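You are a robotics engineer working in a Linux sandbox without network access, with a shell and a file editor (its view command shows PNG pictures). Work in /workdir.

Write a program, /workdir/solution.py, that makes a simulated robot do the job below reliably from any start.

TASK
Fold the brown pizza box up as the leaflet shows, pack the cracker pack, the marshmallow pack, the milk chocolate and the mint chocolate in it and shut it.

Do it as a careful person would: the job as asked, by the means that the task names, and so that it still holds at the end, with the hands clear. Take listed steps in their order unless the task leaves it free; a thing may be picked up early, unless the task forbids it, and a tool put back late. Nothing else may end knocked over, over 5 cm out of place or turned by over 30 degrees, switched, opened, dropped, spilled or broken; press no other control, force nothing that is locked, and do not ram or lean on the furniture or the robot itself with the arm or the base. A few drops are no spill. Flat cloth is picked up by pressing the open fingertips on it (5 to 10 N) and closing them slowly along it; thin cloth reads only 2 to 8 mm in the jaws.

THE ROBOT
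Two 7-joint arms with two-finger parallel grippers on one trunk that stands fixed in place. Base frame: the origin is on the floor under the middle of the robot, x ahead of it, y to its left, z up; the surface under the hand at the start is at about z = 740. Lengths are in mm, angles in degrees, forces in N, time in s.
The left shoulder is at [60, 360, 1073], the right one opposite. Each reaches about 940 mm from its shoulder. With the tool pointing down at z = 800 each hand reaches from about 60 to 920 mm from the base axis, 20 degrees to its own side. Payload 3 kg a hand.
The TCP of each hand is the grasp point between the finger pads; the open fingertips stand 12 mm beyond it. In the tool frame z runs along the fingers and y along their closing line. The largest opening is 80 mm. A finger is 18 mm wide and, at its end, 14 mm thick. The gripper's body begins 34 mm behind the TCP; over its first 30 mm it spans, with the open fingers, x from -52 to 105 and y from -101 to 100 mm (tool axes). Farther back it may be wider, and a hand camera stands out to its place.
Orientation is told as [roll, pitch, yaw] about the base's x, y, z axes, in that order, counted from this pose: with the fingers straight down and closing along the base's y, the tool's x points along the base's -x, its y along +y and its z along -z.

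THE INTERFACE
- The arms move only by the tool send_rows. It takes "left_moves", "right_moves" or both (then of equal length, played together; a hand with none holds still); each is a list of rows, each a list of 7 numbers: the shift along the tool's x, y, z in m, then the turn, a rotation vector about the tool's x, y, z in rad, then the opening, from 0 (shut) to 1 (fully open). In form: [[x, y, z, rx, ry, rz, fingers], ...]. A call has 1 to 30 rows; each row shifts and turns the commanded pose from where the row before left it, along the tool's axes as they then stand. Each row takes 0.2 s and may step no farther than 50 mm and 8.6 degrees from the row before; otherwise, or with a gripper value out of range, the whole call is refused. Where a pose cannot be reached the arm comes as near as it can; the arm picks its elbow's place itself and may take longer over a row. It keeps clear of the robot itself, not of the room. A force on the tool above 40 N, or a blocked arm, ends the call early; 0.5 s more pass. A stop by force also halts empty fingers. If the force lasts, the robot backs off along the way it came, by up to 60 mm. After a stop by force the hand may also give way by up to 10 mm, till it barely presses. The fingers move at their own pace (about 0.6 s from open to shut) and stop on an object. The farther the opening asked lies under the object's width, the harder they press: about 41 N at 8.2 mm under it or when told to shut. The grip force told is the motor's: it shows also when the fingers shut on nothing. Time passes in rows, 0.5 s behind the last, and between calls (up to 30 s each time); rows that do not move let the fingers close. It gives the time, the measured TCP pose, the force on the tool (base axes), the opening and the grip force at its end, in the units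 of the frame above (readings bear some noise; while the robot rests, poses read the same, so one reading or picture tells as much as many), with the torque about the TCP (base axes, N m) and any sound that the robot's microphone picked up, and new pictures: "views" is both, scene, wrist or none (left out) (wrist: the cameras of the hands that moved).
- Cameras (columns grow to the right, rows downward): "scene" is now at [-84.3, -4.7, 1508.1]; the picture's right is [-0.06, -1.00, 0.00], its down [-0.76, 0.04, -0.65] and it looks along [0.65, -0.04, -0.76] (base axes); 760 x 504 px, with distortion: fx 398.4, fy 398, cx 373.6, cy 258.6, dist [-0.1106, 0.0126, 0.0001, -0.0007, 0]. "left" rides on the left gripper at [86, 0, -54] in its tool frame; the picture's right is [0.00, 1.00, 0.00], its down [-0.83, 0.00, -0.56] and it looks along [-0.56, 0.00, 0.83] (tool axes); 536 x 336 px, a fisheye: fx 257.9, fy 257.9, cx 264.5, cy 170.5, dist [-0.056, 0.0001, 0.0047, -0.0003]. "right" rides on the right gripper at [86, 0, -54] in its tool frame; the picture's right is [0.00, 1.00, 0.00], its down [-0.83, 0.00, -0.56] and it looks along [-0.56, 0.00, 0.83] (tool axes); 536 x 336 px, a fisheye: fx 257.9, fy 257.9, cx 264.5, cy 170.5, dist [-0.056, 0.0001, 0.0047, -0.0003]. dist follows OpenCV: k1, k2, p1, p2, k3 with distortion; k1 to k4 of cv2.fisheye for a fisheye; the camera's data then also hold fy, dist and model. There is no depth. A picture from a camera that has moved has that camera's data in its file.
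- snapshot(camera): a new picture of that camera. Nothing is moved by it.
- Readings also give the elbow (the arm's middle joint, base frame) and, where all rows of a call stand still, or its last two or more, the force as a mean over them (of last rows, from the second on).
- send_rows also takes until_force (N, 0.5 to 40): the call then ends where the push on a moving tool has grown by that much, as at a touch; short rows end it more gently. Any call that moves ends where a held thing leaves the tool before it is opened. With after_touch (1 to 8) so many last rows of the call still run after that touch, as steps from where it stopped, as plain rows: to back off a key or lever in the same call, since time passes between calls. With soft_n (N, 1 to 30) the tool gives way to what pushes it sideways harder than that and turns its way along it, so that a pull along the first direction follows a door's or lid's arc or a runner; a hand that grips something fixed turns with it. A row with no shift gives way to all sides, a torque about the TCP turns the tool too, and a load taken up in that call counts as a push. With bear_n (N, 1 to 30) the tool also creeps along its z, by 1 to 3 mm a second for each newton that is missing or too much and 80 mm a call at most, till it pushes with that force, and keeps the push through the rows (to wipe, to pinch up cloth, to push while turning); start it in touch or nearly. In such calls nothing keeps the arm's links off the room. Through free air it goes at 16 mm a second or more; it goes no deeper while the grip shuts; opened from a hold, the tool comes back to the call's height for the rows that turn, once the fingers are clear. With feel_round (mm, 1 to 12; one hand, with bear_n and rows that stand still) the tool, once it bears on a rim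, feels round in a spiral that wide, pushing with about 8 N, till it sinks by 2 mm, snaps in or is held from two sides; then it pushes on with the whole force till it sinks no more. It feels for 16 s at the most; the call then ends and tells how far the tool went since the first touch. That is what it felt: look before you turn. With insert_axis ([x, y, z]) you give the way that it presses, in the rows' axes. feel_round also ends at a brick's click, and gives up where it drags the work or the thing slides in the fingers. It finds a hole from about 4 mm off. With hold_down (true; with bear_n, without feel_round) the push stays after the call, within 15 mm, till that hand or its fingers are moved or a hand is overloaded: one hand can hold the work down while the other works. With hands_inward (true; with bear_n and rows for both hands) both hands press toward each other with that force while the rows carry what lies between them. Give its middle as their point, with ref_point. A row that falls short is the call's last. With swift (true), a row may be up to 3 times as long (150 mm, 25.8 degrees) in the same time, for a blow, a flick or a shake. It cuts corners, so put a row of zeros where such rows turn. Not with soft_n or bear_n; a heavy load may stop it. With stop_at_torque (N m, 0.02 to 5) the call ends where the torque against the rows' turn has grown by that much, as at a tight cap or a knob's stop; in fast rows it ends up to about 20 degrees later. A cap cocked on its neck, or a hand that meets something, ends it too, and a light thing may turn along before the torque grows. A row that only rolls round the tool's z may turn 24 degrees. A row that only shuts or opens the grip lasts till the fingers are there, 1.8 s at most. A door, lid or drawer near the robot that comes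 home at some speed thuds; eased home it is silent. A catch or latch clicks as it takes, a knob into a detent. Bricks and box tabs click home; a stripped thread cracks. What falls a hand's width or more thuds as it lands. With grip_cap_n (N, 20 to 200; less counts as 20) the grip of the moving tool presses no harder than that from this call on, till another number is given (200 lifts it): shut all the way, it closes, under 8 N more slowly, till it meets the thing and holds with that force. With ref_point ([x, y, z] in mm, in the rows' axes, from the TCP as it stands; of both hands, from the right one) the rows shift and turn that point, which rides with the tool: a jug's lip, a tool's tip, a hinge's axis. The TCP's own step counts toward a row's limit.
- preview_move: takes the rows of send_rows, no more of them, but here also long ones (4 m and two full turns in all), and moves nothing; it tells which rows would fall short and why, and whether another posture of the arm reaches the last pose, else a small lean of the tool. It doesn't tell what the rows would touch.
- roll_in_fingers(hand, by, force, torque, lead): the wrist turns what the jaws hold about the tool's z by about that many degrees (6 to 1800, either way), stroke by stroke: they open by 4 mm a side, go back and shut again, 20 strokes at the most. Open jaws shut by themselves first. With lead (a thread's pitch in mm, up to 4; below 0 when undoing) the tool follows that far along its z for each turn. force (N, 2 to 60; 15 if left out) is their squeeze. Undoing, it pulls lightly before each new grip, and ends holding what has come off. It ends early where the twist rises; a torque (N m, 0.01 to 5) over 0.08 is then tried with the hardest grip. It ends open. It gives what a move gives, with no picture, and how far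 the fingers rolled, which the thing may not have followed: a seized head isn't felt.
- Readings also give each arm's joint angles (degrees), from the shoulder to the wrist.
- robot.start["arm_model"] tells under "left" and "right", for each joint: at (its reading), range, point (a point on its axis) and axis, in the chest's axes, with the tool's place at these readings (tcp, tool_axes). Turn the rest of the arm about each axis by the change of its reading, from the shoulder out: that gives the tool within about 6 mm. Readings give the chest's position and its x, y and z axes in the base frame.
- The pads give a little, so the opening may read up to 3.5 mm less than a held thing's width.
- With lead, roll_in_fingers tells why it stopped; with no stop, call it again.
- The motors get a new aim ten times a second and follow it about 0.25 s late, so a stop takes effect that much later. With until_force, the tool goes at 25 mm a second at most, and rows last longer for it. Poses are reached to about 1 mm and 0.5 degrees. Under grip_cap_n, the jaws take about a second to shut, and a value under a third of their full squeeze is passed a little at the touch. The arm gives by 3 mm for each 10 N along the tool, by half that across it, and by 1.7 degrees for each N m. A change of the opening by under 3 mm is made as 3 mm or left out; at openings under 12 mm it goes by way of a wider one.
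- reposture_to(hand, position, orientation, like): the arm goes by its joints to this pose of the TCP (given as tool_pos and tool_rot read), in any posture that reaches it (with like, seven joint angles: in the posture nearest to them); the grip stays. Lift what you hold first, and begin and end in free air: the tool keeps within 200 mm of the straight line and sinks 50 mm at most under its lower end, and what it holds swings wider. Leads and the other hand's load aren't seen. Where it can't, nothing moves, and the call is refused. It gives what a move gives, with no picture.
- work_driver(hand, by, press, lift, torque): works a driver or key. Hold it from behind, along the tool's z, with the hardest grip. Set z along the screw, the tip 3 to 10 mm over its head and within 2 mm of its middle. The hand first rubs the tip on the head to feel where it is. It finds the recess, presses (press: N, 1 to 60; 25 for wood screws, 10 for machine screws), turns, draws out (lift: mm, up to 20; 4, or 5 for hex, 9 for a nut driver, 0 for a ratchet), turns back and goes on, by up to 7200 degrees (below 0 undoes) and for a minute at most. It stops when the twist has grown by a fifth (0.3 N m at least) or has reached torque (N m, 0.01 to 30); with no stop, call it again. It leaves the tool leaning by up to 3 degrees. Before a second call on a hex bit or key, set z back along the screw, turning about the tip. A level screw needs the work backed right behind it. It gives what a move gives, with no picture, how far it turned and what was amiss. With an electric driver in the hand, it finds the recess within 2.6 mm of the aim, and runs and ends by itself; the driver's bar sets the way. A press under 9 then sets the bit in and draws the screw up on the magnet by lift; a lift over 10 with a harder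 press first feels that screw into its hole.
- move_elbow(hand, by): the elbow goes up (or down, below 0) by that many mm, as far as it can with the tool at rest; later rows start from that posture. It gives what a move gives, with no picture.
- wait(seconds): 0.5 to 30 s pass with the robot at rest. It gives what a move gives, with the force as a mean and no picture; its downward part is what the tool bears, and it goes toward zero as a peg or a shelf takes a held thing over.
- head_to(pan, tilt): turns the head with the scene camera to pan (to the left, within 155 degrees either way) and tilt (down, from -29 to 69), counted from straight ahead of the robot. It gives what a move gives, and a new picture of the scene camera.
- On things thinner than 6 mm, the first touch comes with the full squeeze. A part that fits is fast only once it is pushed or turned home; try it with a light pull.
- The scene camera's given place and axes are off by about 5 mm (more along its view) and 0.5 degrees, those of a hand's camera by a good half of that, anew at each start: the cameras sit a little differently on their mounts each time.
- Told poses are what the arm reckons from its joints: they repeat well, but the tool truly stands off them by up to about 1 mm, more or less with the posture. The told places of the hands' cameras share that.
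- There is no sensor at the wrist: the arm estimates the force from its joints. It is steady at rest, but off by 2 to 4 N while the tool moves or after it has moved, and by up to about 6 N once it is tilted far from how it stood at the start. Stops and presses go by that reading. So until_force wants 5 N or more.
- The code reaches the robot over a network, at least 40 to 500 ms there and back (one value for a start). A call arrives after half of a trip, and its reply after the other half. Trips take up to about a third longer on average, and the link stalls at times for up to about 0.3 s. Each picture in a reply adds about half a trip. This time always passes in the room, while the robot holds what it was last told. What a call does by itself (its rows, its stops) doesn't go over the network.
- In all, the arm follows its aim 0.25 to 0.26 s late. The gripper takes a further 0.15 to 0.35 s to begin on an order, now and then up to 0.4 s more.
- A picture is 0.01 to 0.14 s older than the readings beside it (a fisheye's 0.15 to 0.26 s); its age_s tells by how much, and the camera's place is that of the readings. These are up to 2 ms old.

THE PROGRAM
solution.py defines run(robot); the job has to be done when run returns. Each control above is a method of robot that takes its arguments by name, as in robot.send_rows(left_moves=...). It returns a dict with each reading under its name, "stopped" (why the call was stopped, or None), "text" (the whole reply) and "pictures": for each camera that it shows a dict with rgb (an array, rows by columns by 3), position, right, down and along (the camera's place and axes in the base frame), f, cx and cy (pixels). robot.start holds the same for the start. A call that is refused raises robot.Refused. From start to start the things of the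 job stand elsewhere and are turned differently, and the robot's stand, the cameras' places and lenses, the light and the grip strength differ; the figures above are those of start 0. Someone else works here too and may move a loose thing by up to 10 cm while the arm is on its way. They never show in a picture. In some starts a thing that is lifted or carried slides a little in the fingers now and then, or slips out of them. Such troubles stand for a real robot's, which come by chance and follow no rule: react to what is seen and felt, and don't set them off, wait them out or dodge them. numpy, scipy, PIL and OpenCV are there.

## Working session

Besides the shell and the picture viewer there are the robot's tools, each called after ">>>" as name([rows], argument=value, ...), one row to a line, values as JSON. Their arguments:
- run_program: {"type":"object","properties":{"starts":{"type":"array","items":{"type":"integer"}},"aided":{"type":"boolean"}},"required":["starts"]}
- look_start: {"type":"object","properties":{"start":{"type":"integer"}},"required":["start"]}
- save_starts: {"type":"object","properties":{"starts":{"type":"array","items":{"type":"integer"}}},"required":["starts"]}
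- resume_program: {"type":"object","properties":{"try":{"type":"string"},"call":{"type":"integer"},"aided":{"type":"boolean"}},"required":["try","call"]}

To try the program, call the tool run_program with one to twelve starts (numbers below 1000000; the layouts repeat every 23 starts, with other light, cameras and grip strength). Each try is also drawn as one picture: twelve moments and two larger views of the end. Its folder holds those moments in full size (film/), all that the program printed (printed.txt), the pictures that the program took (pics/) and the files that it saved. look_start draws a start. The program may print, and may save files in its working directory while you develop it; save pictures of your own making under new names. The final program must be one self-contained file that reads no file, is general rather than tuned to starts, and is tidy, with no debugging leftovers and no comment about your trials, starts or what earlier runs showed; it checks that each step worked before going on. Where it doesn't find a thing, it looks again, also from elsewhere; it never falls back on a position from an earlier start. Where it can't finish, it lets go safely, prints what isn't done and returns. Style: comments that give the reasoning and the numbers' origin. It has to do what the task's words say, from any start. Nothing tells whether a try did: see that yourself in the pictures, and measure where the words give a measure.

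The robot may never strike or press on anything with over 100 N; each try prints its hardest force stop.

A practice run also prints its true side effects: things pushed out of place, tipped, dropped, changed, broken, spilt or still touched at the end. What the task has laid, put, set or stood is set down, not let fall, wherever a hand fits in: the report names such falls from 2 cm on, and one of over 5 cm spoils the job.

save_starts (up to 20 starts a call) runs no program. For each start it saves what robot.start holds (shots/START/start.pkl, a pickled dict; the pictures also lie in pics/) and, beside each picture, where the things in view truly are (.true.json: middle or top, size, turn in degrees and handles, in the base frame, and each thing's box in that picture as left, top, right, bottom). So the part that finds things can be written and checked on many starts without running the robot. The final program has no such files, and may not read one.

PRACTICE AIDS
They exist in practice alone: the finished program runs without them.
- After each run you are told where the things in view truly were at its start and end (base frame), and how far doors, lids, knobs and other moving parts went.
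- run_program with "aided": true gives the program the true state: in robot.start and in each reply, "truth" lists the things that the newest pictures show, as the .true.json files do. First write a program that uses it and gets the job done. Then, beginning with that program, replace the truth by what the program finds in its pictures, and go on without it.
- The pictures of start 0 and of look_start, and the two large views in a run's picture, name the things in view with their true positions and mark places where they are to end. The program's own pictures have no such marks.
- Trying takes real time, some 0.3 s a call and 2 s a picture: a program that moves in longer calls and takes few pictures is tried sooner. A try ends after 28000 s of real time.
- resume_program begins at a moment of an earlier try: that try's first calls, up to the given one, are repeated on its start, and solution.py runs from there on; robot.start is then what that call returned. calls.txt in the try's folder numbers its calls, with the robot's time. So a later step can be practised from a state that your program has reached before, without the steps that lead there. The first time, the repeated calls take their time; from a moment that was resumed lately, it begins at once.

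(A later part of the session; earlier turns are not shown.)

```bash
cd /workdir && sed -n 420,820p dev/p4.py
```

```text
        self.insist(act, has_worked, 5)

    # ---- Folding ----

    def buckle(self, rims, hands):
        """No finger gets under a rim that lies flat.  So fingertips push on the free edges till the creases buckle,
        and follow the edges up to 55 degrees.  From there the rims spring back to 27."""
        both = len(hands) == 2

        def go(*points, **options):
            self.go_together(hands, rims.finger, *points, **options)

        def push():
            return np.mean([self.arms.force(hand) @ self.box.axes @ rims.outward[hand] for hand in hands])

        def squeeze(x, z, wanted):
            # Two arms yield 1 mm each to at most 3.5 N; one arm against the other's hold 1 mm to 1.8 N.
            for _ in range(5):
                force = push() - idle
                if force > wanted - 2:
                    return x, force
                x -= (wanted - force) / (3.5 if both else 1.8)
                if x < rims.edge - (15 if both else 26):
                    break
                go((x, z), step=0.8)
            if push() - idle < wanted - 7:
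                raise Trouble('the fingers missed the edge')
            return x, push() - idle

        def on_arc(angle, share=1):
            """Aims so far past the edge that the arms' give (3.3 N a mm upward) leaves a push along the rim, which
            keeps the finger from slipping, and one across it, which bends the crease."""
            along = share * np.interp(angle, (first, 30), (force, 17))
            across = share * np.interp(angle, (first, 20), (force * sin(first), 4.5))
            return (rims.hinge + rims.width * cos(angle) - (along * cos(angle) + across * sin(angle)) / stiffness,
                    0.6 + rims.width * sin(angle) - (along * sin(angle) - across * cos(angle)) / 3.3)

        go((rims.edge + 3.5, 0.5), step=1.5)
        idle = push()
        x, _ = squeeze(rims.edge + 0.5, 0.5, 9)
        go((x, 8), step=1.5)                        # this lifts the edges, which gives the push a lever
        x, force = squeeze(x, 8, 24)                # the creases give at about 19 N
        first = math.degrees(math.asin(7.4 / rims.width))
        stiffness = force / (rims.hinge + rims.width * cos(first) - x)
        go(*map(on_arc, [*np.arange(first + 2, 35, 2), *np.arange(36, 56, 2.5)]))
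        # The pads grip the edges, so they leave by the way they came, lest they drag the rims down.
        go(*[on_arc(angle, (angle - 32) / 22) for angle in (50, 46, 42, 38, 35, 32)])
        go((rims.hinge + (rims.width + 8) * cos(32), (rims.width + 8) * sin(32)), step=3)
        go((rims.edge + 6, 22), step=6)

    def push_over(self, rims, hand, start):
        def go(*points, **options):
            self.go_together([hand], rims.finger, *points, **options)

        go(*map(rims.behind, [*np.arange(start, rims.peak - 1, 4), rims.peak]))
        self.arms.wait(rims.hold)                   # a crease takes more set while it is held
        go(*map(rims.behind, np.arange(rims.peak - 2, 88 if rims.pair else 40, -8)))
        if rims.pair:
            go((rims.foot[0], *rims.behind(90)[1:]), rims.foot, step=5)
        self.folds[rims.names[hand]] = 0.56 * rims.peak

    def raise_rims(self, rims):
        """Folds up those of the rims that do not stand yet.  Pushed over together, the light blank would slide toward
        the weaker crease.  So one finger stands still as a stop: against a low rim, or at the foot of a finished one."""
        def near(hand, more, out=0):
            x, z, lean = rims.behind(angles[hand] + more)
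            return rims.finger(hand, max(x, out), z, lean)

        angles = {hand: self.angle(name) for hand, name in rims.names.items()}
        to_do = sorted((hand for hand in angles if angles[hand] < rims.enough), key=lambda hand: -angles[hand])
        rims.level = dict.fromkeys(angles, 0)
        self.go_together(angles, rims.finger, (rims.edge + 4.5, 60))
        rims.level = self.feel_table({hand: rims.finger(hand, rims.edge + 4.5, 0) for hand in angles})
        for hand in angles.keys() - to_do:
            self.go_together([hand], rims.finger, (rims.edge, 8, 0), rims.foot, step=5)
        if angles[to_do[0]] < 10:
            self.buckle(rims, to_do)
            angles.update(dict.fromkeys(to_do, 27))
        self.go_together(to_do, near, (-5, rims.edge + 6), (-5,), step=5)
        self.go_together(to_do, near, (3,), step=2)
        for hand in to_do:
            if angles[hand] >= 10:
                self.push_over(rims, hand, angles[hand] + 7)
        self.go_together(angles, rims.finger, (rims.edge + 4.5, 12, 0), step=6)
        self.go_together(angles, rims.finger, (rims.edge + 4.5, 90, 0))

    def rims_stand(self, rims):
        # The lookouts see a rim at about 60 degrees edge on, and then cannot make it out.
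        self.look()
        return min([self.measure(name, unclear=60) for name in rims.names.values()]) >= rims.enough

    def fold_pair(self, part, *figures):
        def act():
            self.keep_place(self.places[0])
            self.raise_rims(rims)

        rims = Rims({hand: f'{hand} {part}' for hand in HANDS}, *figures)
        self.insist(act, lambda: self.rims_stand(rims), 4)

    def fold_sides(self):
        # At 142 degrees the ears meet the flat front and back walls.  The front wall later draws the sides upright.
        self.fold_pair('side', SIDE_Y * Y, FLOOR_X, WALL, 146, 10, 70)

    def fold_wings(self):
        # They have to rest near the upright to go inside the sides by themselves.
        self.fold_pair('wing', WING_Y * Y, LID_X, RIM, 160, 3, 80)

    def turn_ears(self, ears):
        """Pinches two ears across from each other and turns them in; each hand holds the box for the other."""
        def at(hand, angle, opening, z=31):
            way = vec(-SIDE[hand] * sin(angle), ends[hand] * cos(angle), 0)
            return hand_at(vec(SIDE[hand] * FLOOR_X, ends[hand] * 81, z) + 42 * way, -Z, -way, opening)

        def as_found(hand, *rest):
            return at(hand, found[hand], *rest)

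        def clear(hand, x, y):
            return hand_at((SIDE[hand] * x, ends[hand] * y, 90), -Z, SIDE[hand] * X, 34)

        ends = {hand: PANELS[name][3][1] for hand, name in ears.items()}        # -1 in front, 1 at the back
        found = {hand: min(self.angle(name), 90) for hand, name in ears.items()}
        self.keep_place(self.places[0])
        self.go_together(HANDS, clear, (135, 75))
        self.go_together(HANDS, as_found, (34, 80))
        self.go_together(HANDS, as_found, (34,), step=12)
        self.go_together(HANDS, as_found, (0,), rows=2)
        self.check_pinch(HANDS)
        for hand in HANDS:
            self.go(hand, *[at(hand, angle, 0) for angle in np.linspace(found[hand], 148, 20)])
            self.check_pinch([hand])
            self.folds[ears[hand]] = 86
        self.arms.wait(3)
        self.go_together(HANDS, at, *[(angle, 0) for angle in range(140, 99, -8)])
        self.go_together(HANDS, at, (100, 26), rows=2)
        self.go_together(HANDS, at, (100, 26, 85))
        self.go_together(HANDS, clear, (125, 75))

    def fold_ears(self):
        def has_worked():
            self.look()
            return min([self.measure(name) for name in ears.values()]) > 70

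        for left, right in (('front', 'back'), ('back', 'front')):
            ears = {'left': f'left {left} ear', 'right': f'right {right} ear'}
            self.insist(lambda: self.turn_ears(ears), has_worked)

    def hold_down(self):
        """The right hand presses on the lid with about 20 N, leaning out of the left hand's way."""
        def at(z):
            return hand_at((0, 215, z + FINGER_X * sin(35)), -Z * cos(35) - X * sin(35), X, 80)
        self.go('right', at(90), at(12))
        self.go('right', at(-4), step=4)

    def lift_front(self):
        """From beyond the table's edge, the left hand pushes on the free end of the front wall's strip and swings
        it up about the crease at the floor."""
        def at(y, z, lean=0):
            return corner_at(vec(0, y, z), -Y, lean)

        def on_arc(angle, push):
            return at(-FLOOR_Y - 98 * cos(angle) + push, 99 * sin(angle) - 5, -np.clip(0.55 * (angle - 55), 0, 25))

        self.go('left', at(TIP_Y - 10, 90), at(TIP_Y - 10, 20))
        self.go('left', at(TIP_Y - 10, -8), step=8)
        self.go('left', at(TIP_Y + 4, -8), step=2)
        self.go('left', at(TIP_Y + 7, 18), step=3)
        self.go('left', *[on_arc(angle, 5 if angle < 62 else 7) for angle in range(18, 100, 3)])
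        self.arms.wait(3)
        self.go('left', *[on_arc(angle, -2) for angle in range(95, 44, -6)], at(-170, 110))
        self.folds['front'] = 55

    def crease_top(self):
        """Pinches the inner wall and bends the strip at the first of its two close creases.  Left to itself the
        second one takes all the bend, and the tabs then miss their slots.  A push along the wall keeps it straight."""
        def at(front, top, inner, push=0, opening=0, along=22):
            ways = [vec(0, -cos(angle), sin(angle)) for angle in np.cumsum((front, top, inner))]
            return hand_at(vec(0, -FLOOR_Y, HALF) + vec(WALL - push, 7, along) @ ways, -ways[2], -X, opening)

        def through(*keys):
            self.go('left', *[at(*point) for a, b in zip(keys, keys[1:]) for point in np.linspace(a, b, 6)[1:]])

        found = self.angle('front'), 2, 1, 0
        self.go('left', at(*found, 60, 75))
        self.go('left', at(*found, 60), step=12)
        self.go('left', at(*found), rows=2)
        self.check_pinch(['left'])
        through(found, (82, 6, 4, 2), (82, 14, 8, 5), (80, 32, 8, 5), (62, 55, 8, 4), (40, 88, 4, 3))
        self.folds.update(front=66, top=58)
        self.arms.wait(3)
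        through((40, 88, 4, 3), (48, 54, 0, 0))
        self.go('left', at(48, 54, 0, 0, 30), rows=2)
        self.go('left', at(48, 42, 0, 0, 30, 65), step=15)

    def roll_in(self):
        """The open left hand rolls the inner wall over the ears with its inner finger, while its outer finger backs
        the front wall; then the jaws shut on both.  Leaning inward, the inner pad lifts the tabs over the floor."""
        def at(inner, outer, z, lean=0):
            return hand_at((0, (inner + outer) / 2, z), -Z * cos(lean) - Y * sin(lean), -X, inner - outer)

        def through(*points):
            for point in points:
                self.go('left', at(*point), step=3, rows=4)

        self.go('left', at(-149, -189, 125), at(-149, -189, 80), at(-90, -130, 80))
        # Each point keeps the front wall under 90 degrees, where it would jam on the ears.
        through((-78, -118, 74), (-62, -104, 58), (-50, -96, 50), (-44, -90, 43), (-44, -89, 34))
        self.rise(['right'], 110)                   # from here on the jaws hold the wall against themselves
        through((-48, -88, 27), (-56, -88, 18), (-57, -90, 18, 8), (-57, -90, 10, 8), (-66, -89, 10, 8), (-72, -89, 10, 8),
                (-77, -88, 10, 8), (-82, -83, 10, 8), (-77, -88, 10, 4), (-75, -90, 10, 4), (-72, -93, 10))
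        self.folds.update({'front': 90, 'top': 86, 'inner': 94, 'left side': 89, 'right side': 89,
                           'left front ear': 90, 'right front ear': 90})
        self.go('left', at(-45, -120, 12), rows=2)
        self.go('left', at(-25, -105, 100))

    def press_tabs(self):
        """Presses the wall's top down with about 25 N, in the middle and if need be over each tab, till both have
        clicked into their slots."""
        for x in (0, -43, 43):
            if self.arms.clicks < 2:
                pose = hand_at((x, -80.5, 0), -Z, -X)
                self.go('left', raised(pose, 100), raised(pose, 56))
                self.go('left', raised(pose, 42), step=2)
                self.go('left', raised(pose, 100))

    def end_overhangs(self):
        """Whether the fingers can get down at the strip's end while its crease lies on the table."""
        end = self.box.out([(x, TIP_Y + 7, 0) for x in (-FINGER_Y, FINGER_Y)])
        return on_table(self.table, end).max() < -6 and on_table(self.table, self.box.out(-FLOOR_Y * Y)) > 8

    def fold_front(self):
        def act():
            if self.angle('inner') < 80:
                self.keep_place(self.places[0], anyway=self.angle('front') < 30 and not self.end_overhangs())
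                self.hold_down()
                if self.angle('front') < 30:
                    self.lift_front()
                if self.angle('top') < 30:
                    self.crease_top()
                self.roll_in()
            self.press_tabs()

        def has_worked():
            self.look()
            if self.angle('inner') < 80:
                self.measure('front')
            elif self.measure('inner', unclear=50) < 80:        # it has sprung out again
                self.folds.update(front=66, top=58, inner=50)
                self.arms.clicks = 0
            return self.angle('inner') >= 80 and self.arms.clicks >= 2

        self.insist(act, has_worked, 4)

    def fold_flap(self):
        """The flap gets only half a crease: the lid has no catch but the flap's spring against the front wall.
        The left hand holds the box against the push, and draws it to where the right hand reaches."""
        def act():
            self.go('right', corner_at(vec(60, 230, 200), X))
            self.clamp(pose)
            if self.angle('flap') < flap.enough:
                self.drag(pose, self.places[1])
                self.go('right', corner_at(vec(0, 300, 130), Y, -6, -1))
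                self.raise_rims(flap)
                self.go('right', corner_at(vec(100, 220, 180), Y, -6, -1))
            self.drag(pose, self.places[2])
            self.go('left', pose, rows=2)

        flap, pose = Rims({'right': 'flap'}, 0 * Y, FLAP_Y, RIM, 94, 2, 36), front_clamp()
        self.insist(act, lambda: self.rims_stand(flap))

    # ---- Packing ----

    def lies_packed(self, name):
        self.look(['left'])
        place = PLACES[name]
        x, y, z = self.box.into(self.packs[name].out(footprint(name))).T
        return abs(x).max() < place.half_width and place.front < y.min() and y.max() < place.back and z.max() < place.level + 3

    def pack(self):
        for name in PLACES:
            self.insist(lambda: self.move_pack(name, standing_box(self.box), True), lambda: self.lies_packed(name), 8)
            self.packed.add(name)

    # ---- Shutting ----

    def raise_back(self):
        """Pinches the flap and pulls the lid up by it, so that the back wall's crease bends and not the lid's."""
        def pinch(back, flap, opening=0, along=18):
            slope = back + flap
            return hand_at(on_flap(back, 0, flap, along), -vec(0, cos(slope), sin(slope)), X, opening)

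        def above(y, z, opening):
            return hand_at((0, y, z), -Z, X, opening)

        def through(*keys):
            self.go('right', *[pinch(*point) for a, b in zip(keys, keys[1:]) for point in np.linspace(a, b, 12)[1:]])

        self.go('right', above(FLAP_Y + 13, 80, 34))
        self.go('right', above(FLAP_Y + 13, 16, 34), step=15)
        self.go('right', above(FLAP_Y, 20, 34), step=4)
        self.go('right', above(FLAP_Y, 20, 0))
        self.check_pinch(['right'])
        through((0, 90), (35, 52), (92, 47))
        self.check_pinch(['right'])
        self.folds.update(back=35, lid=5)
        self.arms.wait(2)
        through((92, 47), (34, 52))
        self.go('right', pinch(34, 52, 80), rows=2)
        self.go('right', pinch(34, 52, 80, -5), step=8)

    def lower_lid(self):
        """The right hand's rear finger pushes the lid over, while the left hand holds the light box by a corner."""
        def behind(back, lid, along):
            if back + lid >= 90:
                return rear_finger_at(on_lid(back, lid, along, -HALF))
            return rear_finger_at(on_lid(back, lid, LID + HALF, -HALF) - np.interp(back + lid, (45, 75), (5, 13.5)) * Z)

        def press(z, out=0):
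            across = -X * cos(51) - Z * sin(51)
            return hand_at(vec(-73.5 - out, -87, z) - FINGER_X * across, X * sin(51) - Z * cos(51), across)

        def through(*keys):
            self.go('right', *[behind(*point) for a, b in zip(keys, keys[1:]) for point in np.linspace(a, b, 12)])

        self.go('left', press(70), press(58))
        self.go('left', press(45), step=3)
        if self.angle('lid') < 25:
            keys = (33, 0, 147), (80, 8, 147), (90, 17, 146)
        else:                                       # it has been over before
            keys = (self.angle('back'), self.angle('lid') - 5, 147), (75, 40, 146)
        if self.arms.aim['right'].p[2] > TABLE_Z + 200:
            self.go('right', raised(behind(*keys[0]), 90))
            self.go('right', behind(*keys[0]), step=12)
        through(*keys, (91, 47, 148))
        self.folds.update(SPRUNG)
        self.go('left', press(60), press(70, 50))
        self.go('right', *[behind(*point) for point in np.linspace((91, 47, 148), (90, 58, 145), 5)[1:]])

    def tuck_flap(self):
        """The right hand straddles the lid's end: its rear finger presses the lid down while its front finger bends
        the flap inside the front wall.  The left hand stands behind the back wall against that push."""
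        def straddle(gape, flap, along=28, more=0):
            front = on_flap(86, 94 - gape, flap, along, -HALF)
            rear = min((on_lid(86, 94 - gape, d, -HALF) for d in range(50, 150)),
                       key=lambda point: abs(np.linalg.norm(point - front) - 80))
            _, y, z = rear - front
            return rear_finger_at(rear + more * Y, math.degrees(math.atan2(z, y)))

        def on_top(gape, along=100):
            return rear_finger_at(on_lid(86, 94 - gape, along, -HALF))

        self.go('left', backstop(-170, 110, 110), backstop(-60, 110, 90), backstop(-25, 100, 32))
        self.go('left', backstop(-25, 87.5, 32), step=4)
        self.go('right', straddle(30, 44), step=6)
        keys = (30, 44, 28, 0), (21, 80, 28, 3), (18, 98, 28, 5), (13, 98, 28, 5), (9.5, 92, 22, 4)
        self.go('right', *[straddle(*point) for a, b in zip(keys, keys[1:]) for point in np.linspace(a, b, 8)[1:]])
        self.go('right', on_top(9.5), step=4)
        self.go('right', on_top(-2), step=2)
        self.arms.move({'right': [self.box.pose(on_top(30))], 'left': [self.box.pose(backstop(-25, 110, 40))]}, 6)
        self.arms.move({'right': [self.box.pose(on_top(60, 140))], 'left': [self.box.pose(backstop(-120, 120, 100))]})

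    def shut(self):
        def act():
            self.keep_place(self.places[2])
            if self.angle('back') < 20:
                pose = front_clamp(-35, 35, 45)
                self.clamp(pose)
                self.raise_back()
                self.go('left', pose, rows=2)
                self.go('left', drawn_back(pose, 50))
            if self.angle('back') + self.angle('lid') < 150:
                self.lower_lid()
            self.tuck_flap()
            self.folds.update(SHUT)

        def has_worked():
            self.look(others=[SPRUNG])
            return self.angle('back') + self.measure('lid') > 176

        self.look()
        self.insist(act, has_worked)


def run(robot):
    job = Job(robot)
    steps = [('finding the things', job.survey), ('setting out the blank', job.set_out),
             ('folding the sides', job.fold_sides), ('folding the ears', job.fold_ears),
             ('folding the front wall', job.fold_front), ('folding the wings', job.fold_wings),
             ('folding the flap', job.fold_flap), ('packing', job.pack), ('shutting the lid', job.shut)]
    try:
        while steps:
            steps[0][1]()
            del steps[0]
        print('The box is folded, packed and shut.')
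    except Exception as trouble:                    # whatever went wrong, the hands have to let go
        print(f'Stopped at {steps[0][0]}: {trouble}.  Not done: {", ".join(name for name, _ in steps)}.')
    try:
        job.let_go()
        job.stand_aside(*HANDS)
    except (Trouble, robot.Refused) as trouble:
        print(f'The hands could not be drawn back: {trouble}.')
```

```bash
cd /workdir && cat dev/p1.py dev/p1b.py
```

```text
# ---------------------------------------------------------------------------------------------------
# The blank.  All figures were measured on rectified pictures of it.  The card is 3 mm thick and folds
# about its middle plane.
# ---------------------------------------------------------------------------------------------------
HALF = 1.5
FLOOR_X, FLOOR_Y, WALL = 79, 84, 47.5
TIP_Y = -184                        # free edge of the inner wall, between its two tabs
BACK, LID, LID_X, RIM = 49, 159, 74.5, 40     # back wall, lid length and half width, wings' and flap's width
LID_Y, FLAP_Y = FLOOR_Y + BACK, FLOOR_Y + BACK + LID


def both_sides(half):
    return half + [(-x, y) for x, y in half[::-1]]


def make_panels():
    """name: (kind of fold, parent, point on the crease, direction away from the parent, convex outline)"""
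    panels = {
        'floor': (None, None, (0, 0), Y, both_sides([(79, -84), (79, 84)])),
        'front': ('front', 'floor', (0, -84), -Y, both_sides([(79.5, -131.5), (79.5, -84)])),
        'top': ('top', 'front', (0, -131.5), -Y, both_sides([(77, -138.5), (77, -131.5)])),
        'inner': ('inner', 'top', (0, -138.5), -Y, both_sides([(75, TIP_Y), (75, -138.5)])),
        'back': ('back', 'floor', (0, 84), Y, both_sides([(79.5, 84), (79.5, LID_Y)])),
        'lid': ('lid', 'back', (0, LID_Y), Y, both_sides([(LID_X, LID_Y), (LID_X, FLAP_Y)])),
        'flap': ('flap', 'lid', (0, FLAP_Y), Y, both_sides([(69, FLAP_Y), (58, FLAP_Y + RIM)]))}
    wing = [(7, 0), (9, 10), (17, 20), (30, 31), (51, 40), (137, 40), (152, 0)]
    for hand, k in SIDE.items():
        def mirrored(outline):
            return [(k * x, y) for x, y in outline]
        side = hand + ' side'
        panels[side] = (side, 'floor', (k * 79, 0), k * X, mirrored([(79, -81), (126.5, -81), (126.5, 81), (79, 81)]))
        for end, e, y in ((' front ear', -1, -81), (' back ear', 1, 81)):
            panels[hand + end] = (hand + end, side, (0, y), e * Y, mirrored(
                [(82, y), (125, y), (125, e * 119 - 1), (116, e * 138.5 - 1), (82, e * 138.5 - 1)]))
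        panels[hand + ' tab'] = (None, 'inner', (0, 0), Y, mirrored([(26, -187), (60, -187), (60, TIP_Y), (26, TIP_Y)]))
        panels[hand + ' wing'] = (hand + ' wing', 'lid', (k * LID_X, 0), k * X,
                                  mirrored([(LID_X + r, LID_Y + d) for d, r in wing]))
    return panels


PANELS = make_panels()
# Creases show as dark lines while both their panels lie flat: (the outer panel, from, to).
CREASES = [('front', (-72, -84), (72, -84)), ('back', (-72, 84), (72, 84)), ('lid', (-68, LID_Y), (68, LID_Y)),
           ('flap', (-62, FLAP_Y), (62, FLAP_Y))]
CREASES += [(hand + part, (k * x, y0), (k * x, y1)) for hand, k in SIDE.items()
            for part, x, y0, y1 in ((' side', FLOOR_X, -72, 76), (' wing', LID_X, 150, 278))]


def fold_up(folds):
    """Where each panel's flat coordinates lie in the box frame, as (R, t), for these crease angles."""
    places = {}
    for name, (_, parent, point, away, _) in PANELS.items():
        R, t = places.get(parent, (np.eye(3), HALF * Z))
        Q, point = turn(np.cross(away, Z), folds.get(name, 0)), vec(*point, 0)
        places[name] = R @ Q, t + R @ (point - Q @ point)
    return places


def spaced(a, b, step=6):
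    """Points along the line from a to b, clear of its ends, and its direction."""
    a, b = np.array(a, float), np.array(b, float)
    n = int(np.linalg.norm(b - a) / step)
    return [(a + (b - a) * (i + 1) / (n + 1), unit(b - a)) for i in range(n)]


def make_marks():
    """Sample points on both faces' edges of every panel, and on the creases."""
    marks = []
    for index, panel in enumerate(PANELS.values()):
        outline = panel[4]
        for a, b in zip(outline, outline[1:] + outline[:1]):
            marks += [(index, p, d, False) for z in (-HALF, HALF) for p, d in spaced((*a, z), (*b, z))]
    for name, a, b in CREASES:
        marks += [(list(PANELS).index(name), p, d, True) for p, d in spaced((*a, HALF), (*b, HALF))]
    return [np.array(column) for column in zip(*marks)]


MARK_PANEL, MARK_POINT, MARK_ALONG, MARK_CREASE = make_marks()


def mark_places(places, which=slice(None), shift=0.0):
    R, t = (np.array(part)[MARK_PANEL[which]] for part in zip(*places.values()))
    return np.einsum('nij,nj->ni', R, MARK_POINT[which] + shift * MARK_ALONG[which]) + t


def shadow(eye, points, z=0.0):
    """Where the rays from the eye through the points meet the level z."""
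    return eye + (points - eye) * ((z - eye[2]) / (points[..., 2:] - eye[2]))


def faces_seen(eye, places, spots):
    """What the eye (box frame) sees before these spots on the table: how far that face of the card looks up
    (its normal's z), and the height at which it is met, which is negative for the bare table."""
    upward, top = np.zeros(spots.shape[:-1]), np.full(spots.shape[:-1], -9.0)
    for (R, t), panel in zip(places.values(), PANELS.values()):
        corners = np.array([(x, y, z) for x, y in panel[4] for z in (-HALF, HALF)]) @ R.T + t
        hull = ConvexHull(shadow(eye, corners)[:, :2]).equations
        hit = np.nonzero((spots[..., :2] @ hull[:, :2].T < -hull[:, 2]).all(-1))
        facing = (eye - t) @ R[:, 2]
        height = eye[2] * (1 - facing / ((eye - spots[hit]) @ R[:, 2] + 1e-9))
        height = height.clip(corners[:, 2].min(), corners[:, 2].max())
        upward[hit] = np.where(height > top[hit], R[2, 2] * np.sign(facing), upward[hit])
        top[hit] = np.maximum(height, top[hit])
    return upward, top


def visible_marks(eye, places):
    """The marks to be seen from the eye.  Card that faces up is bright and steep card is dark, so these are the rim
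    of what shows bright, and the creases in it.  Gives their numbers, their shadows and their outward normals there."""
    spots = shadow(eye, mark_places(places))
    normals = np.cross(unit(shadow(eye, mark_places(places, shift=1.0)) - spots + 1e-9 * X), Z)
    upward, top = faces_seen(eye, places, spots + vec(-6, -3.5, -1, 1, 3.5, 6)[:, None, None] * normals)
    bright = upward > cos(60)
    flip = bright[4]
    normals[flip] *= -1
    inner, outer = np.where(flip, bright[3:5], bright[1:3]), np.where(flip, bright[:3], bright[3:])
    rim = inner.all(0) & ~outer.any(0) & ~MARK_CREASE
    crease = MARK_CREASE & ((upward > cos(5)) & (top < 4)).all(0)
    which = np.flatnonzero(rim | crease)
    return which, spots[which], normals[which]


# ---------------------------------------------------------------------------------------------------
# Pictures
# ---------------------------------------------------------------------------------------------------
class View:
    """A picture with its camera.  mount corrects the told place: a shift (mm) and a turn (degrees)."""

    def __init__(self, name, picture, mount):
        self.name, self.picture = name, picture
        self.told_axes = Rotation.from_matrix(np.array([picture[k] for k in ('right', 'down', 'along')]).T).as_matrix()
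        self.remount(mount)
        self.logs = np.log(cv2.GaussianBlur(np.asarray(picture['rgb'], np.float32), (0, 0), 0.7) + 4)
        r, g, b = np.moveaxis(self.logs, 2, 0)
        # Card is lighter and yellower than wood.  Green set against this mix of red and blue stays the
        # same in shade and under glare; its weight makes hue and lightness count about alike.
        self.card = g + 4 * (g - 0.65 * r - 0.35 * b)
        self.light = (r + g) / 2
        # The hands, the leaflet and glare are far less brown than wood and card: they count as unseen.
        brown = cv2.GaussianBlur(r - b, (0, 0), 1.2)
        self.card[brown < np.percentile(brown, 75) - 0.5] = math.nan

    def remount(self, mount):
        self.eye = np.array(self.picture['position']) + self.told_axes @ mount[:3]
        self.axes = self.told_axes @ Rotation.from_rotvec(np.radians(mount[3:])).as_matrix()

    def project(self, points):
        x, y, z = np.moveaxis((points - self.eye) @ self.axes, -1, 0)
        c, k = self.picture, self.picture['dist']
        if c['model'] == 'fisheye':
            r = np.hypot(x, y) + 1e-9
            t = np.arctan2(r, z)
            s = t * np.polyval([k[3], k[2], k[1], k[0], 1], t * t) / r
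            u, v, seen = x * s, y * s, t < 1.02      # the picture's round rim lies at about 1.05 rad
        else:
            a, b = x / np.maximum(z, 1), y / np.maximum(z, 1)
            r2 = a * a + b * b
            s = np.polyval([k[4], k[1], k[0], 1], r2)
            u = a * s + 2 * k[2] * a * b + k[3] * (r2 + 2 * a * a)
            v = b * s + k[2] * (r2 + 2 * b * b) + 2 * k[3] * a * b
            seen = r2 < 2
        return np.where(seen[..., None], np.stack([c['f'] * u + c['cx'], c['fy'] * v + c['cy']], -1), -9.0)

    def sample(self, image, points):
        """The image's values at a 2-D array of points; NaN outside the picture."""
        uv = self.project(points).astype(np.float32)
        if not uv.size:
            return np.zeros(uv.shape[:2])
        return cv2.remap(image, uv[..., 0], uv[..., 1], cv2.INTER_LINEAR, borderValue=(math.nan,) * 4)


def grid(frame, xs, ys, z=0.0):
    x, y = np.meshgrid(xs, ys)
    return frame.out(np.stack([x, y, np.full(x.shape, float(z))], -1))


def slopes(image, blur, soft):
    """The image's gradient, scaled so that any edge well above soft counts about 1."""
    image = cv2.GaussianBlur(image, (0, 0), blur)
    g = np.nan_to_num(np.stack(np.gradient(image)[::-1], -1))
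    return (g / (np.linalg.norm(g, axis=-1, keepdims=True) + soft)).astype(np.float32)


def search_box(views, frame, folds, reach, turns):
    """The frame within reach of the given one at which the box's outline best follows the edges in the views."""
    cell, radius = 3, 130                       # mm per cell; cells to the farthest point of the outline
    span = np.arange(-radius - reach // cell, radius + reach // cell + 1) * cell
    maps = [slopes(v.sample(v.card, grid(frame, span, span)), 1.2, 0.04) for v in views]
    outlines = [visible_marks(frame.into(v.eye), fold_up(folds)) for v in views]
    best = -1, frame
    for angle in turns:
        score = 0
        for edges, (which, spots, normals) in zip(maps, outlines):
            keep, R = ~MARK_CREASE[which], turn(Z, angle)
            u, v = (np.round(spots[keep] @ R.T / cell).astype(int)[:, :2] + radius).clip(0, 2 * radius).T
            pattern = np.zeros((2 * radius + 1, 2 * radius + 1, 2), np.float32)
            pattern[v, u] = -(normals[keep] @ R.T)[:, :2] / keep.sum()
            score = score + cv2.matchTemplate(edges, pattern, cv2.TM_CCORR) / len(views)
        row, column = np.unravel_index(score.argmax(), score.shape)
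        if score.max() > best[0]:
            best = score.max(), frame.moved(span[column + radius], span[row + radius], angle)
    return best[1]


def find_edges(view, frame, folds, reach):
    """Looks across each visible mark, up to reach mm either way, for the card's edge or the crease's line."""
    which, spots, normals = visible_marks(frame.into(view.eye), fold_up(folds))
    step, arm = 0.5, 5                          # an edge is compared 2.5 mm to either side, a line 4 mm
    offsets = np.arange(-reach - 8 * step, reach + 8.5 * step, step)
    across = spots[:, None] + offsets[None, :, None] * normals[:, None]
    strips = [frame.out(across + side * np.cross(normals, Z)[:, None]) for side in (-2, 0, 2)]
    card, light = (np.mean([view.sample(image, s) for s in strips], 0) for image in (view.card, view.light))
    n = len(offsets)

    def at(profile, shift):
        return profile[:, 8 + shift:n - 8 + shift]

    edge = sum(at(card, -k) - at(card, k) for k in range(1, arm + 1)) / arm
    line = (at(light, -8) + at(light, 8)) / 2 - (at(light, -2) + at(light, 0) + at(light, 2)) / 3
    # Scaled by the least contrast that stands out from the grain of wood and card.
    strength = np.where(MARK_CREASE[which, None], line / 0.025, edge / 0.15)
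    inside = np.isfinite(strength).all(1)
    strength = np.nan_to_num(strength)
    peak = strength.argmax(1).clip(1, strength.shape[1] - 2)
    a, b, c = (strength[np.arange(len(peak)), peak + k] for k in (-1, 0, 1))
    found = inside & (b > 1) & (b >= a) & (b >= c)
    offset = offsets[8 + peak] + step * (a - c) / (2 * (a - 2 * b + c) - 1e-9)
    # The card's cut face is darker than its top, so a lower edge shows 0.5 mm too far in, an upper one too far out.
    offset -= np.where(MARK_CREASE[which], 0, MARK_POINT[which, 2] / 3)
    points = frame.out(spots + offset[:, None] * normals)[found]
    normals = normals[found] @ frame.axes.T
    pixels = np.linalg.norm(view.project(points + normals) - view.project(points), axis=1)
    return dict(which=which[found], rays=(points - view.eye) @ view.axes, normals=normals,
                weight=pixels.clip(0, 1.2), offset=offset[found], expected=which[inside])


def fit_box(views, frame, folds, free=(), mounts=None, reach=7):
    """Fits the box's place, the crease angles named in free and, if given, the cameras' mounts to the views.
    Gives the frame, the folds, and for each panel how many marks were met and how many were in view."""
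    folds, names = dict(folds), list(mounts or ())
    mount_error = vec(3, 3, 3, 0.3, 0.3, 0.3)       # of a hand's camera, by the robot's data sheet

    def unpack(p):
        for i, name in enumerate(names):
            mounts[name] = p[3 + len(free) + 6 * i:][:6].copy()
        for view in views:
            if view.name in names:
                view.remount(mounts[view.name])
        return frame.moved(*p[:3]), {**folds, **dict(zip(free, p[3:]))}

    def misses(p):
        place, angles = unpack(p)
        places, z = fold_up(angles), frame.origin[2]
        return [e['weight'] * np.sum(e['normals'] * (shadow(v.eye, place.out(mark_places(places, e['which'])), z)
                                                     - shadow(v.eye, v.eye + e['rays'] @ v.axes.T, z)), 1)
                for v, e in zip(views, edges)]

    def residuals(p):
        # The weak pull toward the last values keeps what the views do not show from running off.
        return np.concatenate(misses(p) + [0.02 * (p - start)] + [mounts[n] / mount_error for n in names])

    for width in (reach, reach / 2 + 1, 3, 2.5):
        edges = [find_edges(view, frame, folds, width) for view in views]
        start = np.concatenate([np.zeros(3), [folds.get(n, 0) for n in free]] + [mounts[n] for n in names])
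        p = least_squares(residuals, start, loss='cauchy', f_scale=width / 5, x_scale='jac', max_nfev=10).x
        met = np.concatenate([e['which'][abs(miss) < 1.2] for e, miss in zip(edges, misses(p))])
        frame, folds = unpack(p)
    counts = [np.bincount(MARK_PANEL[marks], minlength=len(PANELS))
              for marks in (met, np.concatenate([e['expected'] for e in edges]))]
    return frame, folds, dict(zip(PANELS, zip(*counts)))


def share_met(counts, names=PANELS):
    met, expected = np.sum([counts[name] for name in names], 0)
    return met / max(expected, 8)


def measure_fold(views, frame, folds, name, angles):
    """The one of these angles of a crease at which the edges that swing with it are met best, and how well (0 to 1).
    Seen edge on, they lie on the crease itself, where any raised panel has an edge; so such marks do not count."""
    _, parent, point, away, _ = PANELS[name]
    swings = np.linalg.norm(mark_places(fold_up({name: 60})) - mark_places(fold_up({})), axis=1) > 12
    R, t = fold_up(folds)[parent]
    crease = (vec(*point, 0) + np.outer((0, 10), np.cross(away, Z))) @ R.T + t

    def score(angle):
        met, expected, tried = 0, 10, {**folds, name: angle}          # a few marks may be met by chance
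        for view in views:
            edges, eye = find_edges(view, frame, tried, 3), frame.into(view.eye)
            a, b = shadow(eye, crease)
            counts = swings & (abs(np.cross(shadow(eye, mark_places(fold_up(tried))) - a, unit(b - a))[:, 2]) > 8)
            met += counts[edges['which']] @ (1 - (edges['offset'] / 3) ** 2)
            expected += counts[edges['expected']].sum()
        return met / expected

    scores = [score(angle) for angle in angles]
    return angles[np.argmax(scores)], max(scores)

def card_colour(view, frame):
    """The card's log colour in this camera, which takes out its colour cast."""
    logs = view.sample(view.logs, grid(frame, np.arange(-70, 71, 5), np.arange(-120, 280, 5), 2 * HALF))
    return np.nanmedian(logs.reshape(-1, 3), axis=0)


# Length, width and height, measured on the pictures.
PACKS = {'cracker pack': (105, 55, 22), 'marshmallow pack': (75, 52, 24),
         'milk chocolate': (70, 30, 16), 'mint chocolate': (70, 30, 16)}


def pack_mask(name, logs):
    """Where log colours, taken against the card's, are the pack's.  Each bound lies halfway between the
    pack's colour and the nearest of wood, card, paper and glare."""
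    r, g, b = np.moveaxis(logs, 2, 0)
    red, yellow = r - g, g - b
    if name == 'cracker pack':
        return (red < -0.28) & (yellow < -0.42)
    if name == 'marshmallow pack':
        return (red - yellow > 0.3) & (red > -0.04) & (yellow < -0.12) & (r > np.nanmedian(r) - 0.7)
    if name == 'mint chocolate':
        return (red < -0.25) & (yellow - red > 0.2)
    # Wood in deep shade has the orange pack's hue, but is dark.
    return (yellow + 0.55 * (r - np.nanmedian(r)) > 0.42) & (red > 0.08) & (yellow > 0.1)


def find_pack(view, card, name, around, reach, cell=1.0):
    """The frame (x along its length) of the pack that lies on the level of around, within reach; else None."""
    length, width, height = PACKS[name]
    span = np.arange(-reach, reach + cell, cell)
    points = grid(around, span, span, height)
    logs = view.sample(view.logs, points) - card
    if not np.isfinite(logs).any():
        return None
    mask = cv2.morphologyEx(pack_mask(name, logs).astype(np.uint8), cv2.MORPH_OPEN, np.ones((2, 2), np.uint8))
    size = int(9 / cell) | 1                    # bridges the lettering
    mask = cv2.morphologyEx(mask, cv2.MORPH_CLOSE, cv2.getStructuringElement(cv2.MORPH_ELLIPSE, (size, size)))
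    patches = sorted(cv2.findContours(mask, cv2.RETR_EXTERNAL, cv2.CHAIN_APPROX_NONE)[0], key=cv2.contourArea)[-6:]
    patches = [patch for patch in patches if cv2.contourArea(patch) * cell ** 2 > 0.04 * length * width]
    best = 1, None
    # Glare may cut a pack's patch in two.
    for contour in patches + [np.concatenate(pair) for pair in itertools.combinations(patches, 2)]:
        if cv2.contourArea(cv2.convexHull(contour)) * cell ** 2 < 0.6 * length * width:
            continue
        rim = points[contour[:, 0, 1], contour[:, 0, 0]] - around.axes @ vec(cell / 2, cell / 2, 0)
        _, _, angle = cv2.minAreaRect(rim[:, :2].astype(np.float32))
        for yaw in (angle, angle + 90):
            frame = Frame(*rim.mean(0)[:2], around.origin[2], yaw)
            local, eye = frame.into(rim)[:, :2], frame.into(view.eye)
            low, high, size = local.min(0), local.max(0), vec(length, width)
            # The sides that face the camera may show in the mask; the far edges are the top's own.
            near = np.where(eye[:2] < low, low, np.where(eye[:2] > high, high, eye[:2])) - eye[:2]
            sides = abs(near) * height / eye[2]
            extra = high - low + cell - size
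            misfit = np.max(np.maximum(-extra, extra - sides) / (4 + 2 * cell + 0.05 * size))
            middle = (low + high) / 2 + np.sign(near) * extra.clip(0, sides) / 2
            if misfit < best[0]:
                best = misfit, frame.moved(*middle, 0)
    return best[1]


def find_table(view, frame):
    """The corner of the table near the flat blank, as a frame whose x and y run along its edges."""
    cell, half, piece = 2, 220, 10
    span = np.arange(-half, half + 1) * cell
    points = grid(frame, span, span)
    blank = np.zeros(points.shape[:2], np.uint8)
    for panel in PANELS.values():
        cv2.fillConvexPoly(blank, np.round(np.array(panel[4]) / cell + half).astype(np.int32), 1)
    # The top differs from floor and wall now in lightness, now only in hue.
    logs = view.sample(view.logs, points) - card_colour(view, frame)
    image = logs @ np.array([(0.5, 3), (0.5, -3), (0, 0)], np.float32)
    # Left out: the blank, the packs with their shadows, and the robot's own stand, which reaches to x = 160.
    packs = np.any([pack_mask(name, logs) for name in PACKS], 0).astype(np.uint8)
    packs = cv2.dilate(cv2.erode(packs, np.ones((4, 4), np.uint8)), np.ones((25, 25), np.uint8))
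    image[(cv2.dilate(blank, np.ones((7, 7), np.uint8)) + packs > 0) | (points[..., 0] < 190)] = math.nan

    def steps(angle):
        """The contrast at each step along rays, 20 mm wide, that run in this direction."""
        warp = cv2.getRotationMatrix2D((half, half), angle, 1)
        turned = cv2.warpAffine(image, warp, blank.shape, borderValue=(math.nan,) * 4)[:-1]
        change = np.pad(turned[:, 4:] - turned[:, :-4], ((0, 0), (2, 2), (0, 0)))
        return np.linalg.norm(change.reshape(-1, piece, 2 * half + 1, 2).mean(1), axis=-1).clip(0, 0.4)

    def corner(angle):
        """The top is smooth, so its edge is the first line, 80 to 340 mm out, that two thirds of the rays on
        it cross.  The wood's grain stays below the bound."""
        rays, offsets = (steps(angle), steps(angle + 90)[::-1]), [40, 40]
        for k in (0, 1, 0, 1):
            on_top = rays[k][:(half + offsets[1 - k]) // piece, half + 40:half + 170]
            count = np.isfinite(on_top).sum(0)
            profile = np.where(count >= 8, np.sort(on_top, 0)[count // 3, np.arange(len(count))], 0)
            first = np.argmax(profile > 0.1)
            if profile[first] <= 0.1:
                return None
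            offsets[k] = 40 + first + profile[first:first + 4].argmax()
        return frame.moved(0, 0, angle).moved(offsets[0] * cell, offsets[1] * cell, 180)

    # All long lines in sight, of the top, its frame and the floor's boards, run along the table's edges.
    angle = max(np.arange(0, 90, 1.0), key=lambda a: sum(np.sum(np.nansum(steps(a + b), 0) ** 3) for b in (0, 90)))
    corners = [c for c in map(corner, angle + np.arange(0, 360, 90)) if c]
    return min(corners, key=lambda c: c.origin[0], default=None)
```

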